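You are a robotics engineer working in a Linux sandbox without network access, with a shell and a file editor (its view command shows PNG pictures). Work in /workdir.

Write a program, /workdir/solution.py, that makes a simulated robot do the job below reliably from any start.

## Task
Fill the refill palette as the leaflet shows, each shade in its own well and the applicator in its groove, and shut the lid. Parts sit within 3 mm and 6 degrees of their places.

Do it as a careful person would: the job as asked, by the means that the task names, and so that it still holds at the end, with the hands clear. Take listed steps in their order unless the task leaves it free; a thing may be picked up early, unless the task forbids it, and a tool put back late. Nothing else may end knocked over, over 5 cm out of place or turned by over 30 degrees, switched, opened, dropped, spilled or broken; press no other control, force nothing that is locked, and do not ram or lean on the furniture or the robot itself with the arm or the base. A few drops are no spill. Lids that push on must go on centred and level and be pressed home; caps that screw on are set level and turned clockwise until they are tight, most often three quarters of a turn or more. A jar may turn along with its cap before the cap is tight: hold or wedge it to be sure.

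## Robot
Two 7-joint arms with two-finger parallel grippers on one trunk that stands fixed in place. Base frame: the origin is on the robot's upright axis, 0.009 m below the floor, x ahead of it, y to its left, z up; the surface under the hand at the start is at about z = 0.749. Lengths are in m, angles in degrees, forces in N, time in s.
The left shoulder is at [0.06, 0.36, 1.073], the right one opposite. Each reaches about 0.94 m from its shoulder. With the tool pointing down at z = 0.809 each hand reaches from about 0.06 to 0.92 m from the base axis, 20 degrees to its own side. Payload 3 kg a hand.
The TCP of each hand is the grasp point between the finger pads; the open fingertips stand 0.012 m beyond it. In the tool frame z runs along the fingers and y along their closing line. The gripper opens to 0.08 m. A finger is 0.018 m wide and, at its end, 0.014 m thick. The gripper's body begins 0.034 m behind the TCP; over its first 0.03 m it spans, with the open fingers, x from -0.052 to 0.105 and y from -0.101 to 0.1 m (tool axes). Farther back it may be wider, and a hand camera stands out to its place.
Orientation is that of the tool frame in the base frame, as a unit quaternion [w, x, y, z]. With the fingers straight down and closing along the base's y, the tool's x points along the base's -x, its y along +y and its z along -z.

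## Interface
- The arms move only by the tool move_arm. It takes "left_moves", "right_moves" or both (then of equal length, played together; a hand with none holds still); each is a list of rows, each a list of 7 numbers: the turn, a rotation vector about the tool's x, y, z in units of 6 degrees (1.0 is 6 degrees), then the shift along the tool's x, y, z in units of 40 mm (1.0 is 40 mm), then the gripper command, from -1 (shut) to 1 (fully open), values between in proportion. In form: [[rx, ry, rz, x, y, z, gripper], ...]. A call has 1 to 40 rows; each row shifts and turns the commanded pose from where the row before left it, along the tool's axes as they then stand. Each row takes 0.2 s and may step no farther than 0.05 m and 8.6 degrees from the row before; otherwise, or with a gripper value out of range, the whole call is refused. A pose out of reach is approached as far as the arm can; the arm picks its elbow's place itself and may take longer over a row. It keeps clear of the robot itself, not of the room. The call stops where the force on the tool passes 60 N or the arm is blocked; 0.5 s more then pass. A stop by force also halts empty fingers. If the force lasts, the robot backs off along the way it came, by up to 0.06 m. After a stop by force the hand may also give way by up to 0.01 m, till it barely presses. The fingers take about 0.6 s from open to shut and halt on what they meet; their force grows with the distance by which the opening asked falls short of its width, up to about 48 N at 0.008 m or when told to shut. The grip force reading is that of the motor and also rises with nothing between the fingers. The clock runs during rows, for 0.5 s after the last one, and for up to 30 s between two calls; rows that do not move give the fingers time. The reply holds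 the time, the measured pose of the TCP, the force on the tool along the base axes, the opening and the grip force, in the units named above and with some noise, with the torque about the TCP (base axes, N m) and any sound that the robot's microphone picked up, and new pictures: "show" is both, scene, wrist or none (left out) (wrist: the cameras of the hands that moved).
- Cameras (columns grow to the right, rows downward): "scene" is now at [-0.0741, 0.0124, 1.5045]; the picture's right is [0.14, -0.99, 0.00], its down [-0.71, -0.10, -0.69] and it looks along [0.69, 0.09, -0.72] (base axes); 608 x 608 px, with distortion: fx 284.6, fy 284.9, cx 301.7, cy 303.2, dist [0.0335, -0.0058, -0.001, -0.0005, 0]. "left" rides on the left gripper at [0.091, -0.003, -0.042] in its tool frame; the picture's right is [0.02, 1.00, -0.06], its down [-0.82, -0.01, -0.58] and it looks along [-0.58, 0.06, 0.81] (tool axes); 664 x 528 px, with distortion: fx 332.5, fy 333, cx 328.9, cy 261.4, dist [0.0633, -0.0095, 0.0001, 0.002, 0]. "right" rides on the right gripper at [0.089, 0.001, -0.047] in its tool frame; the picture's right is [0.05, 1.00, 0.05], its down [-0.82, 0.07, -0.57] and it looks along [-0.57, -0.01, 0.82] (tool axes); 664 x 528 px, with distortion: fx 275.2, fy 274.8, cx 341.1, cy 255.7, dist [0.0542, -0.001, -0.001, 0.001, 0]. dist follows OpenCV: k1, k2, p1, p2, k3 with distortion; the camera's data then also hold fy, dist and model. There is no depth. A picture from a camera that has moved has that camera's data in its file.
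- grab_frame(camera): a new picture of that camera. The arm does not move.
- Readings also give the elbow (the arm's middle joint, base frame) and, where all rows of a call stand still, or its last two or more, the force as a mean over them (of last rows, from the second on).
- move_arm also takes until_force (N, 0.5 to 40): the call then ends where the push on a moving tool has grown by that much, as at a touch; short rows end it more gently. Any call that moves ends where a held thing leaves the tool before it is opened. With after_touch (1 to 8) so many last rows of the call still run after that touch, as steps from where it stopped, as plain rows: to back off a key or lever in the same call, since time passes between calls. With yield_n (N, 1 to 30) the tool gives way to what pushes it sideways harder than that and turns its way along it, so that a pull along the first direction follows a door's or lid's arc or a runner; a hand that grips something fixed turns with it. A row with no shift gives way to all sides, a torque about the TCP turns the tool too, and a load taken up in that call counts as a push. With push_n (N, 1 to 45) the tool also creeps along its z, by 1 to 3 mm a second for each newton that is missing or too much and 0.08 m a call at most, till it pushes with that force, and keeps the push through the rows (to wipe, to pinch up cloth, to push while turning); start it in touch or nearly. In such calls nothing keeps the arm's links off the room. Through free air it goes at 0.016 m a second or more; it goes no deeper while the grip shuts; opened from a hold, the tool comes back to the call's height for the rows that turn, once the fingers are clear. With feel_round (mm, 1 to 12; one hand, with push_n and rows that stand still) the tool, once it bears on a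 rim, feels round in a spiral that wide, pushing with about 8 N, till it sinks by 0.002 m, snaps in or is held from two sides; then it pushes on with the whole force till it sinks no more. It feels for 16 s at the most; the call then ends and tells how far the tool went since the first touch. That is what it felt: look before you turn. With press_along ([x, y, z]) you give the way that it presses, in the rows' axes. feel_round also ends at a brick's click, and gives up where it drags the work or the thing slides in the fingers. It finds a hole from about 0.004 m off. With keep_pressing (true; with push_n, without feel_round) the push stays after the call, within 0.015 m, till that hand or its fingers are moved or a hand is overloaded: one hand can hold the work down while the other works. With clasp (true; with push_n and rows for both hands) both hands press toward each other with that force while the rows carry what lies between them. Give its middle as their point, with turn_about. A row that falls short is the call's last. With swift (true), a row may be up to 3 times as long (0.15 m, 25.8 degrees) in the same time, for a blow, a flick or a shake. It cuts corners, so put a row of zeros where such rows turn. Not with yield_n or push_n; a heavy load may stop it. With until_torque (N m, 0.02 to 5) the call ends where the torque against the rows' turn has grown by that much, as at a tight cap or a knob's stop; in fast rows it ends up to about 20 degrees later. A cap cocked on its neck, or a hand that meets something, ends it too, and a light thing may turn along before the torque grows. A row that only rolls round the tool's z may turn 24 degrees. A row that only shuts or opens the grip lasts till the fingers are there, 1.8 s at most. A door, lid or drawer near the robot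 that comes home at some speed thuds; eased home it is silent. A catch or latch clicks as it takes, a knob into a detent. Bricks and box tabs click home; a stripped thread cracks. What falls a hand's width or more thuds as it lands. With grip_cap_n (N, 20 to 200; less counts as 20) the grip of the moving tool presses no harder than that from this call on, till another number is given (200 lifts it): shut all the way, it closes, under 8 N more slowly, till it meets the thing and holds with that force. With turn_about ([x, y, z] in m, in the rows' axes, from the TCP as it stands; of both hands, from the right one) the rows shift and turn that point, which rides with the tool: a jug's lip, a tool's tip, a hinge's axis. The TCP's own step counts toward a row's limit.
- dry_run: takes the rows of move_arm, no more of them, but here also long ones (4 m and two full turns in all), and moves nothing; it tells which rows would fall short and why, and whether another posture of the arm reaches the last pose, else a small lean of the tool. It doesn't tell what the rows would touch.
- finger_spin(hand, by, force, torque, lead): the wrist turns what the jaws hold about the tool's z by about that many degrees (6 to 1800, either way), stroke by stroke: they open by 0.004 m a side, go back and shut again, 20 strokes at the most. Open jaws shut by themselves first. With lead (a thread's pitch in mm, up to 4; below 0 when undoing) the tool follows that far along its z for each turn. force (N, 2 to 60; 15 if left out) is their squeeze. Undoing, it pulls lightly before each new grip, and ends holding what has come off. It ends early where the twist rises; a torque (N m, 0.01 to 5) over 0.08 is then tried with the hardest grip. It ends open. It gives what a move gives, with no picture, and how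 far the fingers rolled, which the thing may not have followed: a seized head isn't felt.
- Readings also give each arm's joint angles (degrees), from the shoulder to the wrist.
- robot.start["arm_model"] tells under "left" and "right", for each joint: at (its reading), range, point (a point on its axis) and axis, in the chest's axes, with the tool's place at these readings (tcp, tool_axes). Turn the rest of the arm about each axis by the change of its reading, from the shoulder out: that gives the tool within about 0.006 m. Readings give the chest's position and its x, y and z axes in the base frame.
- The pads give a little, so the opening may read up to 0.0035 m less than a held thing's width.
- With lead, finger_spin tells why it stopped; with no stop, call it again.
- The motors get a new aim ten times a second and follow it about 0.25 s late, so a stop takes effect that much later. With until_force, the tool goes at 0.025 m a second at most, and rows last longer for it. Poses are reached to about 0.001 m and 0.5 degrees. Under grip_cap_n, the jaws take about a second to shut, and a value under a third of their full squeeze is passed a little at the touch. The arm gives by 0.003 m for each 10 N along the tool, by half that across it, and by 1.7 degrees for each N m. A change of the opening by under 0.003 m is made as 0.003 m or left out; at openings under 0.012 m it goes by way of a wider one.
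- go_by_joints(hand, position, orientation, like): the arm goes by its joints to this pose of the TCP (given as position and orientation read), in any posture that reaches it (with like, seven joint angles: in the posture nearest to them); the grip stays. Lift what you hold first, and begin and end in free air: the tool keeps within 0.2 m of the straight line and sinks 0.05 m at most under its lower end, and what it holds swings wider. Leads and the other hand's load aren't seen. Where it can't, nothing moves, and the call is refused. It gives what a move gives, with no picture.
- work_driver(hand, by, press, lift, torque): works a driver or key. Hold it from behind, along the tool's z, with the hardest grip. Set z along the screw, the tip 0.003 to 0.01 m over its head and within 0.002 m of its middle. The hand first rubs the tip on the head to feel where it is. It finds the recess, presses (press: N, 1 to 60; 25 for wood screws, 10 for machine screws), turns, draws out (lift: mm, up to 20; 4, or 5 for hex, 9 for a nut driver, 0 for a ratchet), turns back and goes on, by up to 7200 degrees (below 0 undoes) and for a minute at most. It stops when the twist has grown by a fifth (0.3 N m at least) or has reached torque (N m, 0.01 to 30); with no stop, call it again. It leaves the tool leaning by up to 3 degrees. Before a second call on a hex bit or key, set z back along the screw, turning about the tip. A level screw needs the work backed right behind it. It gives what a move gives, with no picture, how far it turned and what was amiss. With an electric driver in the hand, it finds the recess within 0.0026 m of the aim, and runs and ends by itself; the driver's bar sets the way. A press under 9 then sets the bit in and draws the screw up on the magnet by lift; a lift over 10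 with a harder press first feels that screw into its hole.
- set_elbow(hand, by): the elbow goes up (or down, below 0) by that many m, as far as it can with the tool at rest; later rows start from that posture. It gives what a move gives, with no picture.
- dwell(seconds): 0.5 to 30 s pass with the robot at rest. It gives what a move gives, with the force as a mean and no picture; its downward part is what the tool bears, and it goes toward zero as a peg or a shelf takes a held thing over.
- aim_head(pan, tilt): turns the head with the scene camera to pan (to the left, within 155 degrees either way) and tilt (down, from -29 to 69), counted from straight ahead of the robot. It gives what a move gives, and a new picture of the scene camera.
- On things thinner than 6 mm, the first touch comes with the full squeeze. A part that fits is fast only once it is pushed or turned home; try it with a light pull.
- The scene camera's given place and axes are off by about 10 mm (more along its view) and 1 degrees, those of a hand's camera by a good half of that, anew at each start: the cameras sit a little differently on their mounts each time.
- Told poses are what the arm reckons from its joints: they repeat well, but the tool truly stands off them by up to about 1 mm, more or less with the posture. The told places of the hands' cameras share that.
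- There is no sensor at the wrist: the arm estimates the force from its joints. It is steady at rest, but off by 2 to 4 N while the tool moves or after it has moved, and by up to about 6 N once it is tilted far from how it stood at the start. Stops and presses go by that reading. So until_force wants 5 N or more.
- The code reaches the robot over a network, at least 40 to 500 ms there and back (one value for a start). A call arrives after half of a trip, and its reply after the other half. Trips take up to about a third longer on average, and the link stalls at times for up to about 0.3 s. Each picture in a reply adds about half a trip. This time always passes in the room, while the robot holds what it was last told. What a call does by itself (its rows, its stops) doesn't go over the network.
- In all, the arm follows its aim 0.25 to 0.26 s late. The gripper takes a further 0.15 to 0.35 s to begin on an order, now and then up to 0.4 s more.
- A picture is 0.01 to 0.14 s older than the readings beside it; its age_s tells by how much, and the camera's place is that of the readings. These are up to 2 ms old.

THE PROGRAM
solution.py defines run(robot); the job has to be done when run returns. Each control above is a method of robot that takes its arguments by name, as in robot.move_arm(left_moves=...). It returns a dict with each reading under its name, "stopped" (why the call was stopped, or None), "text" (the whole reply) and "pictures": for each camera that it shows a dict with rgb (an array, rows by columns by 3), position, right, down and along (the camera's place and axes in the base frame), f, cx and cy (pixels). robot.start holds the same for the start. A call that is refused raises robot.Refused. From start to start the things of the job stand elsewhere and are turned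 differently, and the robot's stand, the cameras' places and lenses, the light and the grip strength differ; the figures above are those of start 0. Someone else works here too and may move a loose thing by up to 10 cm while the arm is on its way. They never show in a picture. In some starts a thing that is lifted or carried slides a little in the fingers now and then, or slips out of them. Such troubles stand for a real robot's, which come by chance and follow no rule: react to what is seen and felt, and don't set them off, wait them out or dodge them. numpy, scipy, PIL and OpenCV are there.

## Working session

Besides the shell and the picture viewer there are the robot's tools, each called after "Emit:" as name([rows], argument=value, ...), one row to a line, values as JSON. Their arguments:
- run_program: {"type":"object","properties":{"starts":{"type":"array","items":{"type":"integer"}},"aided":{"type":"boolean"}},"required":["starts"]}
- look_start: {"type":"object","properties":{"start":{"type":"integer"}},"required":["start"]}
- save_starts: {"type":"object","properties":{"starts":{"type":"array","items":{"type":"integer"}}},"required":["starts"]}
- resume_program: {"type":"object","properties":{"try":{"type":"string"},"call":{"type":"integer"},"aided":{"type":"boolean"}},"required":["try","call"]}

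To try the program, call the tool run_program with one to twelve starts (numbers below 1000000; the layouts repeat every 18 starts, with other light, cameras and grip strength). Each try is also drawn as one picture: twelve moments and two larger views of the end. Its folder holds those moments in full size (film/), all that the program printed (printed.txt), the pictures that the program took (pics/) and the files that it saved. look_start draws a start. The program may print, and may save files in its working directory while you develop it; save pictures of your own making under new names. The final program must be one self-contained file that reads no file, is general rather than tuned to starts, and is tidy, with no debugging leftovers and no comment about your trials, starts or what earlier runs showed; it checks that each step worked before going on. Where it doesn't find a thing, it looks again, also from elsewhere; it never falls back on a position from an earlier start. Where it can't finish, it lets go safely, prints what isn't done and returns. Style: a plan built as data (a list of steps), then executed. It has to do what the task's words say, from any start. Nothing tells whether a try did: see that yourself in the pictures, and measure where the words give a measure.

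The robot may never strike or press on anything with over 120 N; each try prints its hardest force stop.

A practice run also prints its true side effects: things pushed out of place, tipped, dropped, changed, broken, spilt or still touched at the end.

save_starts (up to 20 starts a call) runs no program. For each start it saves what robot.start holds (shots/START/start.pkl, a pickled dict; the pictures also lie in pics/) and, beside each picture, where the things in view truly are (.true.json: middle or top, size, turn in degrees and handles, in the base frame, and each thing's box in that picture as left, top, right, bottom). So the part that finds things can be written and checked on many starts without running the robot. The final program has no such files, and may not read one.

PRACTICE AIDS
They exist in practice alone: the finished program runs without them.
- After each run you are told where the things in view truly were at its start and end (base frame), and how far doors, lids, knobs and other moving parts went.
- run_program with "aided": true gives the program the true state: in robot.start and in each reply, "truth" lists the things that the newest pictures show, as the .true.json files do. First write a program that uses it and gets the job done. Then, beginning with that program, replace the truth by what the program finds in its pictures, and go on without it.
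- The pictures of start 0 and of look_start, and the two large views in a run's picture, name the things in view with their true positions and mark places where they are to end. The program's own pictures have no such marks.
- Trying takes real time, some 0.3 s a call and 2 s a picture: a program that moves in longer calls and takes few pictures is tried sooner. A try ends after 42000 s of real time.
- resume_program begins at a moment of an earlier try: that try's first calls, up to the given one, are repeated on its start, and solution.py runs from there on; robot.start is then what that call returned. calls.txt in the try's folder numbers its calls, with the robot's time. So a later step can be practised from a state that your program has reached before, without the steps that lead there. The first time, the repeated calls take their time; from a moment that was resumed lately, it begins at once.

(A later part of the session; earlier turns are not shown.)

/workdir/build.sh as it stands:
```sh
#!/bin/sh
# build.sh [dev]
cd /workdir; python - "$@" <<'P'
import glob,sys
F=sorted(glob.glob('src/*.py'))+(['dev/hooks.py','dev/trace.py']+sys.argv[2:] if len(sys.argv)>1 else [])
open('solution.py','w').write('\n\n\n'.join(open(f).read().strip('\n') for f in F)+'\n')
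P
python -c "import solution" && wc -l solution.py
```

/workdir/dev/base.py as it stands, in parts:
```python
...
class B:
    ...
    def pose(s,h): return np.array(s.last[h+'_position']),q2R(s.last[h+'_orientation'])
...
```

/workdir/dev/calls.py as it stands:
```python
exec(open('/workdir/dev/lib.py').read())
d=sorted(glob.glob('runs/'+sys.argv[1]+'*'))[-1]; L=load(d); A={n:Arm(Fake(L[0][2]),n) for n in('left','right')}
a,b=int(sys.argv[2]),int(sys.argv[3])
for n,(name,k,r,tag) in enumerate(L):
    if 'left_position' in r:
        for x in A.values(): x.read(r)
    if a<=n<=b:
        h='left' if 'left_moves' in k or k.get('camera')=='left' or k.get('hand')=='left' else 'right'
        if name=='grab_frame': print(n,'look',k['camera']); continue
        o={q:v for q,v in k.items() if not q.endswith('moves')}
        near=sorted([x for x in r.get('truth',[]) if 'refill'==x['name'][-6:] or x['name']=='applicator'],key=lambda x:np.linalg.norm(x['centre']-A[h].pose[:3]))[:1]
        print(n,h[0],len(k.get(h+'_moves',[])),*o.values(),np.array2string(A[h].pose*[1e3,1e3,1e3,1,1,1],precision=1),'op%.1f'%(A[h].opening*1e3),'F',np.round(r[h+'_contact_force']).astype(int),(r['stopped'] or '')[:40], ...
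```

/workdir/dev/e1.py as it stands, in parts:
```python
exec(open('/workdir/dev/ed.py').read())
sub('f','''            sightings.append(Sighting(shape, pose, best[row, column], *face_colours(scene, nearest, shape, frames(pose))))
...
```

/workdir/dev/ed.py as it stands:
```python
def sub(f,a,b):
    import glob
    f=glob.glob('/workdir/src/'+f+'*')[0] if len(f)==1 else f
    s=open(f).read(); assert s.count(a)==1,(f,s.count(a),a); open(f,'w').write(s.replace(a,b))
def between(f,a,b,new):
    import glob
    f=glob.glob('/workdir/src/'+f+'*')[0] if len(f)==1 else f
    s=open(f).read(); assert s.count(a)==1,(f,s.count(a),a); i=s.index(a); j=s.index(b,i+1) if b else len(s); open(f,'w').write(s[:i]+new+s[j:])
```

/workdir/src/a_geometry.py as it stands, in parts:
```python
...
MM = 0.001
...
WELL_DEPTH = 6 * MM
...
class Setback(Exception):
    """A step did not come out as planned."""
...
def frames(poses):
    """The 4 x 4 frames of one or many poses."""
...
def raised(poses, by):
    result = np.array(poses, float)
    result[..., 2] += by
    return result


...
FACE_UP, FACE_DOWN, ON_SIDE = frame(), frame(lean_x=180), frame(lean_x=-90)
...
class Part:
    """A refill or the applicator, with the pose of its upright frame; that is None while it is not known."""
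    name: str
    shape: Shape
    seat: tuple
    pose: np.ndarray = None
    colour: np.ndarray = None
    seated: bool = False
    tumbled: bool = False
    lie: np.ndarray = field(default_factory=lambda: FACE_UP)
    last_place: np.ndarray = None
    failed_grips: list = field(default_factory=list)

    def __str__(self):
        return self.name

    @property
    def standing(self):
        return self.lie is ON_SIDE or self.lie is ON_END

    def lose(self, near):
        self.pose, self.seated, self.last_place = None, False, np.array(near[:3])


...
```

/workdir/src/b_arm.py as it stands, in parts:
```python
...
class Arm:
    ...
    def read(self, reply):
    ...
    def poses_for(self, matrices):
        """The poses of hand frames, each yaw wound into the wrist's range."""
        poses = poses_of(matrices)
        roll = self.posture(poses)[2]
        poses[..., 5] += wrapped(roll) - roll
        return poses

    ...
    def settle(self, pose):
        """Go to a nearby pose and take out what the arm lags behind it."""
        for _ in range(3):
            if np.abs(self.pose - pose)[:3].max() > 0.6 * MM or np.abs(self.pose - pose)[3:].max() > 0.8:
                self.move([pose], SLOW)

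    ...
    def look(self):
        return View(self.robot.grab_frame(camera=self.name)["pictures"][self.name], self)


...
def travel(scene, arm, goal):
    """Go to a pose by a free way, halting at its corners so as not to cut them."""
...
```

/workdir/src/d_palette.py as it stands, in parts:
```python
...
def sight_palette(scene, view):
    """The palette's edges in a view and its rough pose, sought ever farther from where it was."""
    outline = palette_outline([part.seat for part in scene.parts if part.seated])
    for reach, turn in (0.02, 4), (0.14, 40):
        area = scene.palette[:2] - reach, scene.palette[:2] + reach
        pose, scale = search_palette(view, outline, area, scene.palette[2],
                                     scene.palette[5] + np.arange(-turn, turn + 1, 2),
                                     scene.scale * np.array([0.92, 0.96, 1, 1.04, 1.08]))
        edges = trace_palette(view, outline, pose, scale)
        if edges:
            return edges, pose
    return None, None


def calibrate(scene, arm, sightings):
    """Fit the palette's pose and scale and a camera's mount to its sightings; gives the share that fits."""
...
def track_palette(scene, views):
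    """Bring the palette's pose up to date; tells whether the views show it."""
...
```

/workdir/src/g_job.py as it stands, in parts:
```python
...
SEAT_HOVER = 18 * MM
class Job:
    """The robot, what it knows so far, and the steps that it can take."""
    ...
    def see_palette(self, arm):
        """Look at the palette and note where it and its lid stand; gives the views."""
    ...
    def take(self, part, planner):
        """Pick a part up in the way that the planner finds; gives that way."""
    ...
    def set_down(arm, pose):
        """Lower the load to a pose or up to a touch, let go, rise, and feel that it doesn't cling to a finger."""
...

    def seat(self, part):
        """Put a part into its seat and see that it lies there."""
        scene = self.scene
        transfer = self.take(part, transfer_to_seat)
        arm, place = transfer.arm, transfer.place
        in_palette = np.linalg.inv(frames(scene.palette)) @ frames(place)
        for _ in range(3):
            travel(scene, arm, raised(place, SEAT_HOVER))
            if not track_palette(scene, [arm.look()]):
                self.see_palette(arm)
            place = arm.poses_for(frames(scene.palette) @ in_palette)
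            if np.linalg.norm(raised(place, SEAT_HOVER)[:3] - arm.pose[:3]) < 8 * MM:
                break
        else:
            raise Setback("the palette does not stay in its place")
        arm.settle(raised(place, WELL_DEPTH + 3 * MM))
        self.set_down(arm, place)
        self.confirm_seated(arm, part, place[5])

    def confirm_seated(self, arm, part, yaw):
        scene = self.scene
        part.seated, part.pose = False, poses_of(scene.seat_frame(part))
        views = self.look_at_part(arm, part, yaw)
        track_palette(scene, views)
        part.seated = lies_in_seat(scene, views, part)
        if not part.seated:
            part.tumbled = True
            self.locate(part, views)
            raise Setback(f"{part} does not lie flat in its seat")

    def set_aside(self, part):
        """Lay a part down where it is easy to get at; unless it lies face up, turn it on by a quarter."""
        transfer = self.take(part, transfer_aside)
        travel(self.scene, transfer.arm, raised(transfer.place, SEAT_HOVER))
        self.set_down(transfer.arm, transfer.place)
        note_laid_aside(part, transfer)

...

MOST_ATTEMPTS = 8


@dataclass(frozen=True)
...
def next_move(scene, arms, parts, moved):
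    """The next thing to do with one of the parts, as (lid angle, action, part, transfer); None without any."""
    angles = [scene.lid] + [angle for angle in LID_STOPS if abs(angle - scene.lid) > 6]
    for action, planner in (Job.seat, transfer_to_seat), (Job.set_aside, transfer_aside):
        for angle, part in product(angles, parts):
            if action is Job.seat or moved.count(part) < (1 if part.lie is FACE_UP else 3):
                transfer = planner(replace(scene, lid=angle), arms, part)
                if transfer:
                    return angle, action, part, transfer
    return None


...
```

View /workdir/dev/a.png

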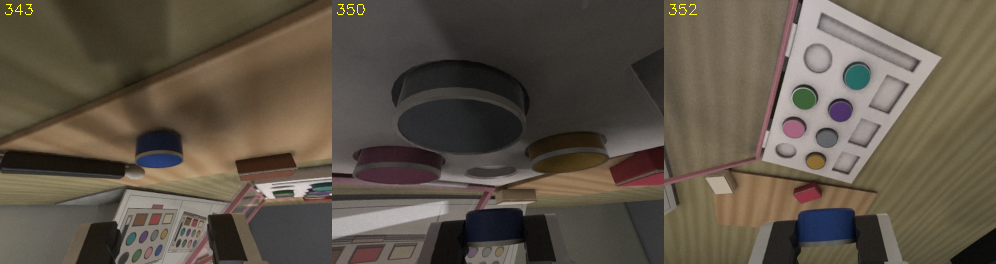

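```bash
cd /workdir && python - <<'E'
exec(open('dev/ed.py').read())
between('g','    def seat(self, part):','    def confirm_seated(','''    def carry_over(self, arm, place):
        """Bring the load over a pose on the palette, and follow the palette if it has moved; gives that pose."""
        scene = self.scene
        in_palette = np.linalg.inv(frames(scene.palette)) @ frames(place)
        travel(scene, arm, raised(place, SEAT_HOVER))
        for _ in range(3):
            if not track_palette(scene, [arm.look()]):
                self.see_palette(arm)
            aimed, place = place, arm.poses_for(frames(scene.palette) @ in_palette)
            if np.linalg.norm(raised(place, SEAT_HOVER)[:3] - arm.pose[:3]) > 8 * MM:
                travel(scene, arm, raised(place, SEAT_HOVER))
            if np.linalg.norm(place[:3] - aimed[:3]) < 8 * MM:
                return place
        raise Setback("the palette does not stay in its place")

    def seat(self, part):
        """Put a part into its seat and see that it lies there."""
        part.seatings += 1
        transfer = self.take(part, transfer_to_seat)
        arm = transfer.arm
        place = self.carry_over(arm, transfer.place)
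        arm.settle(raised(place, WELL_DEPTH + 3 * MM))
        self.set_down(arm, place)
        self.confirm_seated(arm, part, place[5])

''')
sub('g','''        transfer = self.take(part, transfer_aside)
''','''        part.seatings = 0
        transfer = self.take(part, transfer_aside)
''')
sub('a','''    tumbled: bool = False
''','''    seatings: int = 0
    tumbled: bool = False
''')
between('g','''    for action, planner in (Job.seat''','''    return None


def plan_filling''','''    seatable = [part for part in parts if part in moved or part.seatings < SEATINGS_IN_A_ROW]
    movable = [part for part in parts if moved.count(part) < (1 if part.lie is FACE_UP else 3)]
    for action, planner, choice in (Job.seat, transfer_to_seat, seatable), (Job.set_aside, transfer_aside, movable):
        for angle, part in product(angles, choice):
            transfer = planner(replace(scene, lid=angle), arms, part)
            if transfer:
                return angle, action, part, transfer
''')
sub('g','''MOST_ATTEMPTS = 8
''','''MOST_ATTEMPTS = 8
SEATINGS_IN_A_ROW = 3
''')
E
sed -n '/STEP seat oblong refill 3/,$p' runs/025_start108/trace.txt | head -8 | cut -c1-120; python dev/calls.py 025_start108 484 503 | cut -c1-130
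```

```text
  471 STEP seat oblong refill 3 cpu 220
  483 measure [585.4 177.8  12.8   0.    0.  126.8] 0.96 up [-0.6  1.8 -0.5 -0.2  0. ]
  488 shift oblong refill 3 1.24 0.93 0.20
  493 took left 9.07 [-16.  -12.  -53.2] -0.84
  498 track True 0.88 [ 1.4 -0.  -0.2  0.1]
  509 track True 0.91 [-0.3  0.1 -0.2  0.2]
! 509 inseat False 0.97 [  2.1   0.2   3.6  -2.  -11.9  -0.5] true [ 3.   0.   3.2 -0.2 10. ]
  509 measure [736.  -41.5  15.7  -0.6 -11.8   6.8] 0.97 up 0.51 [-1.   0.5  0.4 -0.2  1.9]
484 l 1 20 [543.  129.  872.9  -0.4   0.2 -49.5] op39.9 F [0 0 0]  ([586, 176, 762], 0) 
485 l 4 [583.8 180.5 833.7 -15.9 -12.1 -53.3] op39.9 F [-1 -2  1]  ([586, 176, 762], 0) 
486 l 2 [583.8 179.6 807.7 -15.8 -12.  -53.3] op39.9 F [0 0 1]  ([586, 176, 762], 0) 
487 l 1 [583.4 180.7 808.3 -16.2 -12.  -53.3] op39.9 F [-1 -2  1]  ([586, 176, 762], 0) 
488 look left
489 l 10 6 [583.4 180.6 771.2 -16.3 -11.9 -53.3] op39.9 F [ 0 -1 -1]  ([586, 176, 762], 0) 
490 l 1 [583.5 180.4 772.9 -15.7 -12.  -52.9] op39.9 F [ 1 -2 -1]  ([586, 176, 762], 0) 
491 l 1 [583.7 180.1 771.7 -15.8 -11.9 -53.3] op39.9 F [ 1 -2 -1]  ([586, 176, 762], 0) 
492 l 1 20 [583.7 180.1 771.8 -15.8 -11.9 -53.3] op25.4 F [ 1 -2 -1]  ([586, 177, 762], 0) 
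493 l 2 [583.4 180.4 786.4 -16.3 -11.9 -53.3] op25.4 F [ 1 -1 -1]  ([586, 177, 776], 0) 
494 l 5 [583.7 180.6 896.4 -16.3 -11.9 -53.3] op25.4 F [ 1 -1 -2]  ([586, 177, 886], 0) 
495 l 7 [478.   68.5 896.9  -6.9 -15.8 -23.5] op25.4 F [ 1 -2 -1]  ([482, 67, 886], 3) 
496 l 12 [730.5 -41.7 895.1   2.6 -19.6   7.2] op25.4 F [1 0 1]  ([735, -41, 885], 0) 
497 l 5 [731.3 -43.4 795.6   2.2 -19.9   7.2] op25.4 F [ 1 -1  0]  ([736, -43, 785], 1) 
498 look left
499 l 2 [732.6 -42.6 784.1   2.6 -19.9   7.1] op25.4 F [2 0 1]  ([737, -42, 774], 0) 
500 l 1 [732.7 -42.7 785.4   2.6 -19.9   7.1] op25.4 F [2 0 1]  ([737, -42, 775], 0) 
501 l 5 6 [732.6 -43.1 777.4   2.3 -20.    7.2] op25.4 F [ 1 -1  3]  ([737, -42, 767], 1) 
502 l 1 20 [731.9 -42.6 775.9   2.3 -19.6   7.2] op29.4 F [ 2 -2  2]  ([737, -42, 764], 10) 
503 l 4 [731.9 -42.2 811.7   2.2 -19.6   7.2] op29.4 F [ 1 -1  0]  ([737, -42, 764], 10) 
```

```bash
cd /workdir && ./build.sh && awk 'length>120' solution.py | head; wc solution.py; python -c "import solution"; cat src/g_job.py
```

```text
1913 solution.py
 1913 11148 91267 solution.py
# ---------------------------------------------------------------- the steps

LID_WIDE, LID_HALF_OPEN, LID_AJAR = 137, 50, 10
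LID_STOPS = LID_WIDE, 105, 90, 70, LID_HALF_OPEN, 30
SEAT_HOVER = 18 * MM


class Job:
    """The robot, what it knows so far, and the steps that it can take."""

    def __init__(self, robot):
        self.robot = robot
        self.arms = [Arm(robot, "left"), Arm(robot, "right")]
        self.scene = None
        self.overview = []
        self.checked = self.latched = False
        self.attempt = 0

    # -- the arms take turns

    def nearest_arm(self, point):
        return min(self.arms, key=lambda arm: np.linalg.norm(point[:3] - arm.shoulder))

    def withdraw(self, arm):
        if self.scene:
            travel(self.scene, arm, arm.ready)
        else:
            arm.move([raised(arm.pose, max(arm.ready[2] - arm.pose[2], 0)), arm.ready])

    def park(self, but=None):
        for arm in self.arms:
            if arm is not but and not arm.parked:
                self.withdraw(arm)
                arm.move_by_joints(arm.rest)

    def work_with(self, arm):
        """Park the other arm, and bring this one out with its elbow up."""
        self.park(but=arm)
        if arm.parked:
            arm.move_by_joints(arm.ready)
        elif arm.twisted and not arm.load:
            self.withdraw(arm)
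            arm.move_by_joints(arm.ready)

    # -- looking

    def look_at(self, arm, points, wishes, gap=14 * MM):
        """Views of points, one for each wish: the hand's yaw and the camera's place from them in its axes."""
        self.work_with(arm)
        if not arm.load:
            arm.aperture = FULL_OPENING
        views = []
        for yaw, *place in wishes:
            yaw += wrapped(50 * self.attempt, 150)
            eye = carried(frame(*points.mean(0), yaw=yaw), [place])[0]
            travel(self.scene, arm, viewpoint(self.scene, arm, points, eye, yaw, views, gap))
            views.append(arm.look())
        return views

    def look_at_palette(self, arm, wishes=((-25, -0.11, 0, 0.19), (30, -0.11, 0, 0.19)), gap=14 * MM):
        bearing = arm.bearing(self.scene.palette)
        points = carried(frames(self.scene.palette), rim_points(BASE_HALF, 40 * MM)[0])
        return self.look_at(arm, points, [(bearing + turn * arm.side, *place) for turn, *place in wishes], gap)

    def see_palette(self, arm):
        """Look at the palette and note where it and its lid stand; gives the views."""
        views = self.look_at_palette(arm)
        if not track_palette(self.scene, views):
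            raise Setback("the palette is not to be seen")
        self.scene.lid = lid_angle(self.scene, views)
        if self.scene.lid is None:
            raise Setback("the lid is not to be seen")
        return views

    def look_at_part(self, arm, part, yaw):
        """Three close views, far enough apart to tell a part's height."""
        points = carried(frames(part.pose), rim_points(self.scene.half(part), 20 * MM)[0])
        height = 0.11 + 0.6 * part.shape.half[0]
        places = (-0.1, 0, height - 0.02), (-0.035, 0.06, height), (-0.035, -0.06, height)
        return self.look_at(arm, points, [(yaw, *place) for place in places])

    def locate(self, part, views):
        """Note a part's exact pose and how it lies, from close views; a standing pan keeps facing as it did."""
        expected = part.pose
        part.lose(expected)
        share, pose, lie = measure_part(self.scene, views, part)
        if share < 0.6:
            raise Setback(f"{part} is no longer where it was")
        if part.standing and lie is part.lie and abs(wrapped(pose[5] - expected[5])) > 140:
            pose[5] += 180
        part.pose, part.lie = pose, lie
        part.tumbled |= part.standing

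    # -- getting to know the table

    def find_things(self):
        """From high up, find the palette and the leaflet roughly."""
        views = []
        for arm in self.arms:
            self.work_with(arm)
            shift = carried(frame(yaw=100 * self.attempt), [[0.07 * bool(self.attempt), 0, 0]])[0]
            arm.move([np.append([0.55, 0.14 * arm.side, 1.10] + shift, [0, 0, 0])])
            views.append(arm.look())
        self.park()
        views.append(View(self.robot.aim_head(pan=0, tilt=42)["pictures"]["scene"]))
        scene = next(filter(None, map(find_palette, views)), None)
        if not scene:
            raise Setback("the palette is not to be seen")
        for kind, shape in ("eyeshadow", ROUND), ("oblong refill", OBLONG):
            scene.parts += [Part(f"{kind} {number}", shape, seat) for number, seat in enumerate(shape.seats, 1)]
        scene.parts.append(Part("applicator", STICK, STICK.seats[0]))
        scene.leaflet = leaflet_frame(scene, search_leaflet(scene, views))
        self.scene, self.overview = scene, views

    def calibrate_hand(self, arm):
        """Look at the palette from all round, to learn its exact place and how the camera sits."""
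        scene, sightings = self.scene, []
        high = [(0, -0.13, 0, 0.25), (-65, -0.11, 0.04, 0.25), (60, -0.11, 0, 0.25)]
        low = [(0, -0.12, 0, 0.13), (-130, -0.09, 0, 0.18)]
        for wishes, gap in (high, 30 * MM), (low, 25 * MM):
            views = self.look_at_palette(arm, wishes, gap)
            sightings += filter(None, [sight_palette(scene, view)[0] for view in views])
            if len(sightings) < 3 or calibrate(scene, arm, sightings) < 0.7:
                raise Setback("the pictures of the palette don't agree")
            scene.lid = lid_angle(scene, [edges.view for edges in sightings])
        if scene.lid is None:
            raise Setback("the lid is not to be seen")
        if not scene.height_felt:
            self.stand_over(arm, [-9 * MM, -21 * MM, 45 * MM], 20 * MM)
            self.palette_stays(arm)
            height = self.feel_down(arm, 70 * MM)
            arm.back_off(45 * MM)
            self.palette_stays(arm)
            scene.palette[2], scene.height_felt = height, True
            calibrate(scene, arm, sightings)
        arm.white = known_median([palette_white(scene, edges.view) for edges in sightings])

    def palette_stays(self, arm):
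        _, pose = sight_palette(self.scene, arm.look())
        if pose is None or np.linalg.norm(pose[:2] - self.scene.palette[:2]) > 15 * MM:
            raise Setback("the palette is no longer where it was")

    def stand_over(self, arm, spot, opening):
        """Bring the fingertips to a spot in the palette's frame, side by side along its front."""
        scene = self.scene
        tips = frames(scene.palette) @ frame(*np.multiply(spot, scene.scale))
        poses = arm.poses_for(np.array([tips @ frame(lean_x=lean, yaw=yaw) @ frame(z=FINGERTIP)
                                        for lean, yaw in product((0, -12, 12), (90, -90))]))
        lid = scene.lid if scene.lid > 45 else 0
        pose = first_free(replace(scene, lid=lid), arm, poses, tilt_of(poses) / 3, opening, 4 * MM)
        if pose is None:
            raise Setback(f"the {arm.name} hand can't get to the palette")
        self.work_with(arm)
        arm.aperture = opening
        travel(scene, arm, pose)
        arm.grip(opening)

    @staticmethod
    def feel_down(arm, depth):
        """Go down up to a touch; gives the height of the fingertips there."""
        if not arm.move([raised(arm.pose, -depth)], FEELING, feel=LIGHT_TOUCH):
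            raise Setback("the fingers met nothing")
        return carried(frames(arm.pose), arm.fingers(arm.opening))[:, 2].min() - 0.5 * MM

    def read_leaflet(self):
        """Note each seat's colour from the leaflet's drawing of the filled palette."""
        scene = self.scene
        if self.attempt in (1, 3):
            self.swing_lid(min(scene.lid, 90))
        elif self.attempt:
            self.see_palette(self.nearest_arm(scene.palette))
        yaw = poses_of(scene.leaflet)[5] + 90
        sheet = carried(scene.leaflet, rim_points(LEAFLET_HALF * 0.8, 0.1)[0])
        drawing = carried(scene.leaflet, DRAWING_CENTRE + rim_points(BASE_HALF * DRAWING_SCALE, 0.04)[0])
        arm = self.nearest_arm(drawing.mean(0))
        views = self.look_at(arm, sheet, [(yaw, -0.3, 0, 0.26)], 30 * MM)
        values = trace_leaflet(scene, views[0], search_leaflet(scene, views + self.overview))
        if values is None:
            raise Setback("the leaflet is not to be seen")
        scene.leaflet, scene.leaflet_scale = leaflet_frame(scene, values), values[4]
        views = self.look_at(arm, drawing, [(yaw + turn, -0.11, 0, 0.2) for turn in (-10, 20, 48)], 20 * MM)
        traced = [(view, trace_leaflet(scene, view, values)) for view in views]
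        readings = agreeing([drawn_colours(scene, view, fit) for view, fit in traced if fit is not None])
        if len(readings) < 2:
            raise Setback("the drawing is not to be seen")
        colours = real_colour(known_median(np.concatenate(readings, 1), 1))
        gaps = colour_gap(colours[:-1, None], colours[:-1]) + np.eye(len(colours) - 1)
        if not gaps.min() > 0.15:
            raise Setback("the shades in the drawing are hidden or can't be told apart")
        for part, colour in zip(scene.parts, colours):
            part.colour = colour

    def find_parts(self):
        """Look for the parts whose place isn't known: near where they were, else all over and behind the lid."""
        scene = self.scene
        if self.attempt in (2, 4):
            self.swing_lid(LID_HALF_OPEN if scene.lid > 90 else LID_WIDE)
        places = [part.last_place for part in scene.parts if part.pose is None]
        if self.attempt == 0 and all(place is not None for place in places):
            spots, reach, height = [place[:2] for place in places], 0.11, 0.22
            area = np.min(spots, 0) - 0.16, np.max(spots, 0) + 0.16
        else:
            sides = (0.25, -0.25) if self.attempt == 0 else (0.42, 0.21, 0, -0.21, -0.42)
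            spots = [(x, scene.palette[1] + side) for side in sides for x in (0.58, 0.78)]
            reach, height, area = 0.12, 0.27, WORK_AREA
        views = []
        for spot in spots:
            points = rim_points((reach, reach), reach)[0] + [*spot, scene.palette[2]]
            arm = self.nearest_arm(points.mean(0))
            views += self.look_at(arm, points, [(arm.bearing(spot) + turn, -0.14, 0, height) for turn in (-20, 20)])
        identify(scene, search_parts(scene, views, area), 1 + 0.05 * self.attempt)
        missing = [part.name for part in scene.parts if part.pose is None]
        if missing:
            raise Setback("not found: " + ", ".join(missing))

    # -- moving parts

    def take(self, part, planner):
        """Pick a part up in the way that the planner finds; gives that way."""
        scene = self.scene
        transfer = planner(scene, self.arms, part)
        arm = transfer.arm if transfer else self.nearest_arm(part.pose)
        self.locate(part, self.look_at_part(arm, part, transfer.pick[5] if transfer else arm.bearing(part.pose)))
        transfer = planner(scene, [arm], part) or planner(scene, self.arms, part)
        if not transfer:
            raise Setback("there is no room to take it")
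        arm, pick = transfer.arm, transfer.pick
        self.work_with(arm)
        arm.grip(transfer.opening)
        travel(scene, arm, raised(pick, HOVER))
        arm.settle(raised(pick, HOVER))
        lying = part.pose
        if shift_seen(scene, [arm.look()], part, frames(lying)) > (3.5 + tilt_of(pick) / 15) * MM:
            part.lose(lying)
            raise Setback("it is no longer where it was")
        part.lose(lying)
        part.failed_grips.append(pick[5])
        if arm.move([raised(pick, -1.5 * MM)], 2 * FEELING, feel=LIGHT_TOUCH):
            if arm.pose[2] - FINGERTIP > lying[2] + scene.half(part)[2] - 3 * MM:
                raise Setback("the fingers met something on their way down")
            short = max(arm.pose[2] + MM - pick[2], 0)
            transfer.held = np.linalg.inv(frames(raised(pick, short))) @ frames(pick) @ transfer.held
            pick, transfer.place = raised([pick, transfer.place], short)
            arm.back_off(3 * MM)
        arm.settle(pick)
        arm.grip(0)
        if not arm.holds(transfer.width):
            raise Setback("the fingers did not close on it")
        part.failed_grips.pop()
        arm.load, arm.load_frame, arm.picked_at = part, transfer.held, pick
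        arm.move([raised(pick, 14 * MM)], SLOW)
        if tilt_of(lying) < 1 and not scene.over_base(lying[:3], 20 * MM):
            scene.free_spots.append(raised(lying[:3], -scene.half(part)[2]))
        return transfer

    @staticmethod
    def set_down(arm, pose):
        """Lower the load to a pose or up to a touch, let go, rise, and feel that it doesn't cling to a finger."""
        part = arm.load
        for again in range(4):
            arm.move([raised(pose, again * MM)], FEELING, feel=LIGHT_TOUCH)
            arm.grip(arm.opening + RELEASE_PLAY + (1 + 3 * again) * MM)
            arm.load = None
            part.lose(arm.pose)
            arm.move([raised(arm.pose, HOVER)], SLOW)
            arm.grip(0)
            if not arm.gripping:
                return
            arm.load = part
        raise Setback("it clings to a finger")

    def carry_over(self, arm, place):
        """Bring the load over a pose on the palette, and follow the palette if it has moved; gives that pose."""
        scene = self.scene
        in_palette = np.linalg.inv(frames(scene.palette)) @ frames(place)
        travel(scene, arm, raised(place, SEAT_HOVER))
        for _ in range(3):
            if not track_palette(scene, [arm.look()]):
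                self.see_palette(arm)
            aimed, place = place, arm.poses_for(frames(scene.palette) @ in_palette)
            if np.linalg.norm(raised(place, SEAT_HOVER)[:3] - arm.pose[:3]) > 8 * MM:
                travel(scene, arm, raised(place, SEAT_HOVER))
            if np.linalg.norm(place[:3] - aimed[:3]) < 8 * MM:
                return place
        raise Setback("the palette does not stay in its place")

    def seat(self, part):
        """Put a part into its seat and see that it lies there."""
        part.seatings += 1
        transfer = self.take(part, transfer_to_seat)
        arm = transfer.arm
        place = self.carry_over(arm, transfer.place)
        arm.settle(raised(place, WELL_DEPTH + 3 * MM))
        self.set_down(arm, place)
        self.confirm_seated(arm, part, place[5])

    def confirm_seated(self, arm, part, yaw):
        scene = self.scene
        part.seated, part.pose = False, poses_of(scene.seat_frame(part))
        views = self.look_at_part(arm, part, yaw)
        track_palette(scene, views)
        part.seated = lies_in_seat(scene, views, part)
        if not part.seated:
            part.tumbled = True
            self.locate(part, views)
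            raise Setback(f"{part} does not lie flat in its seat")

    def set_aside(self, part):
        """Lay a part down where it is easy to get at; unless it lies face up, turn it on by a quarter."""
        part.seatings = 0
        transfer = self.take(part, transfer_aside)
        travel(self.scene, transfer.arm, raised(transfer.place, SEAT_HOVER))
        self.set_down(transfer.arm, transfer.place)
        note_laid_aside(part, transfer)

    def check_filling(self):
        """See that every seat holds its own part."""
        arm = self.nearest_arm(self.scene.palette)
        views = self.see_palette(arm)
        for part in self.scene.parts:
            if shift_seen(self.scene, views, part, self.scene.seat_frame(part)) > 2 * MM:
                self.confirm_seated(arm, part, arm.bearing(self.scene.palette))
        self.checked = True

    # -- the lid

    def make_room_for_lid(self):
        """While the lid's tab can't be taken, draw the palette away from the leaflet by an empty well."""
        scene = self.scene
        wells = [part.seat for part in scene.parts if part.shape is OBLONG and not part.seated]
        pull = np.append(unit(scene.leaflet[:2, 2]) * 25 * MM, [0, 0, 0, 0])
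        while wells and tab_is_barred(scene, self.arms):
            arm = self.nearest_arm(scene.palette)
            self.see_palette(arm)
            before = scene.palette.copy()
            self.stand_over(arm, [*min(wells, key=lambda well: abs(well[0]))[:2], 30 * MM], 0)
            self.feel_down(arm, 42 * MM)
            arm.back_off(2.5 * MM)
            arm.move([arm.pose + pull], SLOW, feel=2 * LIGHT_TOUCH)
            arm.back_off(HOVER)
            scene.palette = before + pull
            self.see_palette(arm)
            if (scene.palette - before) @ unit(pull) < 5 * MM:
                raise Setback("the palette did not follow the hand")

    def swing_lid(self, goal):
        """Turn the lid to an angle by its tab, gripping anew where the wrist runs out."""
        scene = self.scene
        width = 2 * TAB_HALF_WIDTH * scene.scale
        self.see_palette(self.nearest_arm(scene.palette))
        while abs(scene.lid - goal) > 4 and max(scene.lid, goal) > LID_AJAR:
            swing = best_swing(scene, self.arms, goal)
            if not swing:
                raise Setback("there is no room to take the lid's tab")
            arm = swing.arm
            self.work_with(arm)
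            arm.grip(width + TAB_PLAY)
            travel(scene, arm, swing.entry)
            arm.settle(swing.entry)
            arm.settle(swing.arc[0])
            arm.grip(0)
            if not arm.holds(width):
                raise Setback("the fingers did not close on the tab")
            arm.move(swing.arc, SLOW)
            scene.lid = swing.angle
            arm.grip(width + TAB_PLAY)
            arm.move([swing.leave], SLOW)
            self.see_palette(arm)
            if abs(scene.lid - swing.angle) > 10:
                raise Setback("the lid did not follow the hand")

    def press_lid(self):
        """Press on the lid's front edge, ever harder, till it has clicked, and feel that it stays down."""
        scene = self.scene
        arm = self.nearest_arm(scene.palette)
        self.stand_over(arm, [0, HINGE - LID_LENGTH + 3 * MM, 56 * MM], 0)
        arm.heard_click = False
        self.feel_down(arm, 50 * MM)
        for force in 12, 20, 28, 34, 40, 45, 45:
            arm.send([arm.row()] * 8, push_n=force)
            if arm.heard_click:
                break
        arm.back_off(30 * MM)
        height = self.feel_down(arm, 40 * MM) - scene.palette[2]
        arm.back_off(40 * MM)
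        if height > LID_HEIGHT * scene.scale + (3 if arm.heard_click else 2) * MM:
            raise Setback("the lid springs back")
        scene.lid, self.latched = 0, True

    def let_go(self):
        """After a setback: put back what is held, open the fingers and draw them back."""
        scene = self.scene
        for arm in self.arms:
            if arm.parked or not scene:
                continue
            arm.send([arm.row()] * 4)
            if arm.load and arm.gripping:
                travel(scene, arm, raised(arm.picked_at, SEAT_HOVER))
                self.set_down(arm, arm.picked_at)
                continue
            if arm.load:
                arm.load.lose(arm.pose)
                arm.load.tumbled = True
                arm.load = None
            if arm.gripping:
                arm.grip(min(arm.opening + 8 * MM, FULL_OPENING))
            at_lid = gap_to(scene.lid_solids(scene.lid), arm.hull(arm.pose, arm.opening)) < 10 * MM
            if at_lid or arm.pose[2] < scene.table + 50 * MM:
                arm.back_off(HOVER)


# ---------------------------------------------------------------- the plan

MOST_ATTEMPTS = 8
SEATINGS_IN_A_ROW = 3


@dataclass(frozen=True)
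class Step:
    """One of the job's steps with its arguments."""
    action: object
    arguments: tuple = ()

    def __str__(self):
        return " ".join([self.action.__name__.replace("_", " "), *map(str, self.arguments)])


def next_move(scene, arms, parts, moved):
    """The next thing to do with one of the parts, as (lid angle, action, part, transfer); None without any."""
    angles = [scene.lid] + [angle for angle in LID_STOPS if abs(angle - scene.lid) > 6]
    seatable = [part for part in parts if part in moved or part.seatings < SEATINGS_IN_A_ROW]
    movable = [part for part in parts if moved.count(part) < (1 if part.lie is FACE_UP else 3)]
    for action, planner, choice in (Job.seat, transfer_to_seat, seatable), (Job.set_aside, transfer_aside, movable):
        for angle, part in product(angles, choice):
            transfer = planner(replace(scene, lid=angle), arms, part)
            if transfer:
                return angle, action, part, transfer
    return None


def plan_filling(scene, arms):
    """Steps that seat the parts in the leaflet's order, worked out on a copy of the scene."""
    draft = replace(scene, parts=[replace(part) for part in scene.parts], free_spots=list(scene.free_spots))
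    steps, moved = [], []
    for shape in ROUND, OBLONG, STICK:
        if shape is OBLONG:
            steps.append(Step(Job.make_room_for_lid))
        while waiting := [part for part in draft.parts if part.shape is shape and not part.seated]:
            waiting.sort(key=lambda part: (not draft.over_base(part.pose[:3]), -part.pose[1]))
            move = next_move(draft, arms, waiting, moved)
            if not move:
                return steps + [Step(Job.seat, (scene.parts[draft.parts.index(waiting[0])],))]
            angle, action, part, transfer = move
            if angle != draft.lid:
                steps.append(Step(Job.swing_lid, (angle,)))
            steps.append(Step(action, (scene.parts[draft.parts.index(part)],)))
            moved.append(part)
            draft.lid, part.seated = angle, action is Job.seat
            note_laid_aside(part, transfer)
    return steps + [Step(Job.check_filling), Step(Job.swing_lid, (LID_AJAR,)), Step(Job.press_lid)]


def make_plan(job):
    """The steps that are left, as far as they can be planned from what is known."""
    scene = job.scene
    steps = [] if scene else [Step(Job.find_things)]
    steps += [Step(Job.calibrate_hand, (arm,)) for arm in job.arms if arm.white is None]
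    if not steps and scene.lid is None:
        return [Step(Job.see_palette, (job.nearest_arm(scene.palette),))]
    if steps or scene.parts[0].colour is None:
        return steps + [Step(Job.make_room_for_lid), Step(Job.read_leaflet), Step(Job.find_parts)]
    if any(part.pose is None for part in scene.parts):
        return [Step(Job.find_parts)]
    if not job.checked:
        return plan_filling(scene, job.arms)
    return [] if job.latched else [Step(Job.swing_lid, (LID_AJAR,)), Step(Job.press_lid)]


def attempt(job, step):
    """Take a step; tells whether it worked."""
    try:
        step.action(job, *step.arguments)
    except (Setback, job.robot.Refused) as setback:
        print(f"{step}: {setback}")
        return False
    return True


def run(robot):
    job = Job(robot)
    failures = Counter()
    while max(failures.values(), default=0) < MOST_ATTEMPTS and (plan := make_plan(job)):
        for step in plan:
            job.attempt = failures[step]
            if not attempt(job, step):
                failures[step] += 1
                any(attempt(job, Step(Job.let_go)) for _ in range(3))
                break
            if step.action is Job.find_parts:
                del failures[step]
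    attempt(job, Step(Job.park))
    if job.latched:
        print("The palette is filled and its lid is shut.")
    else:
        unseated = [part.name for part in job.scene.parts if not part.seated] if job.scene else ["all parts"]
        print("Not done: the lid is not shut" + (f"; not seated: {', '.join(unseated)}." if unseated else "."))
```

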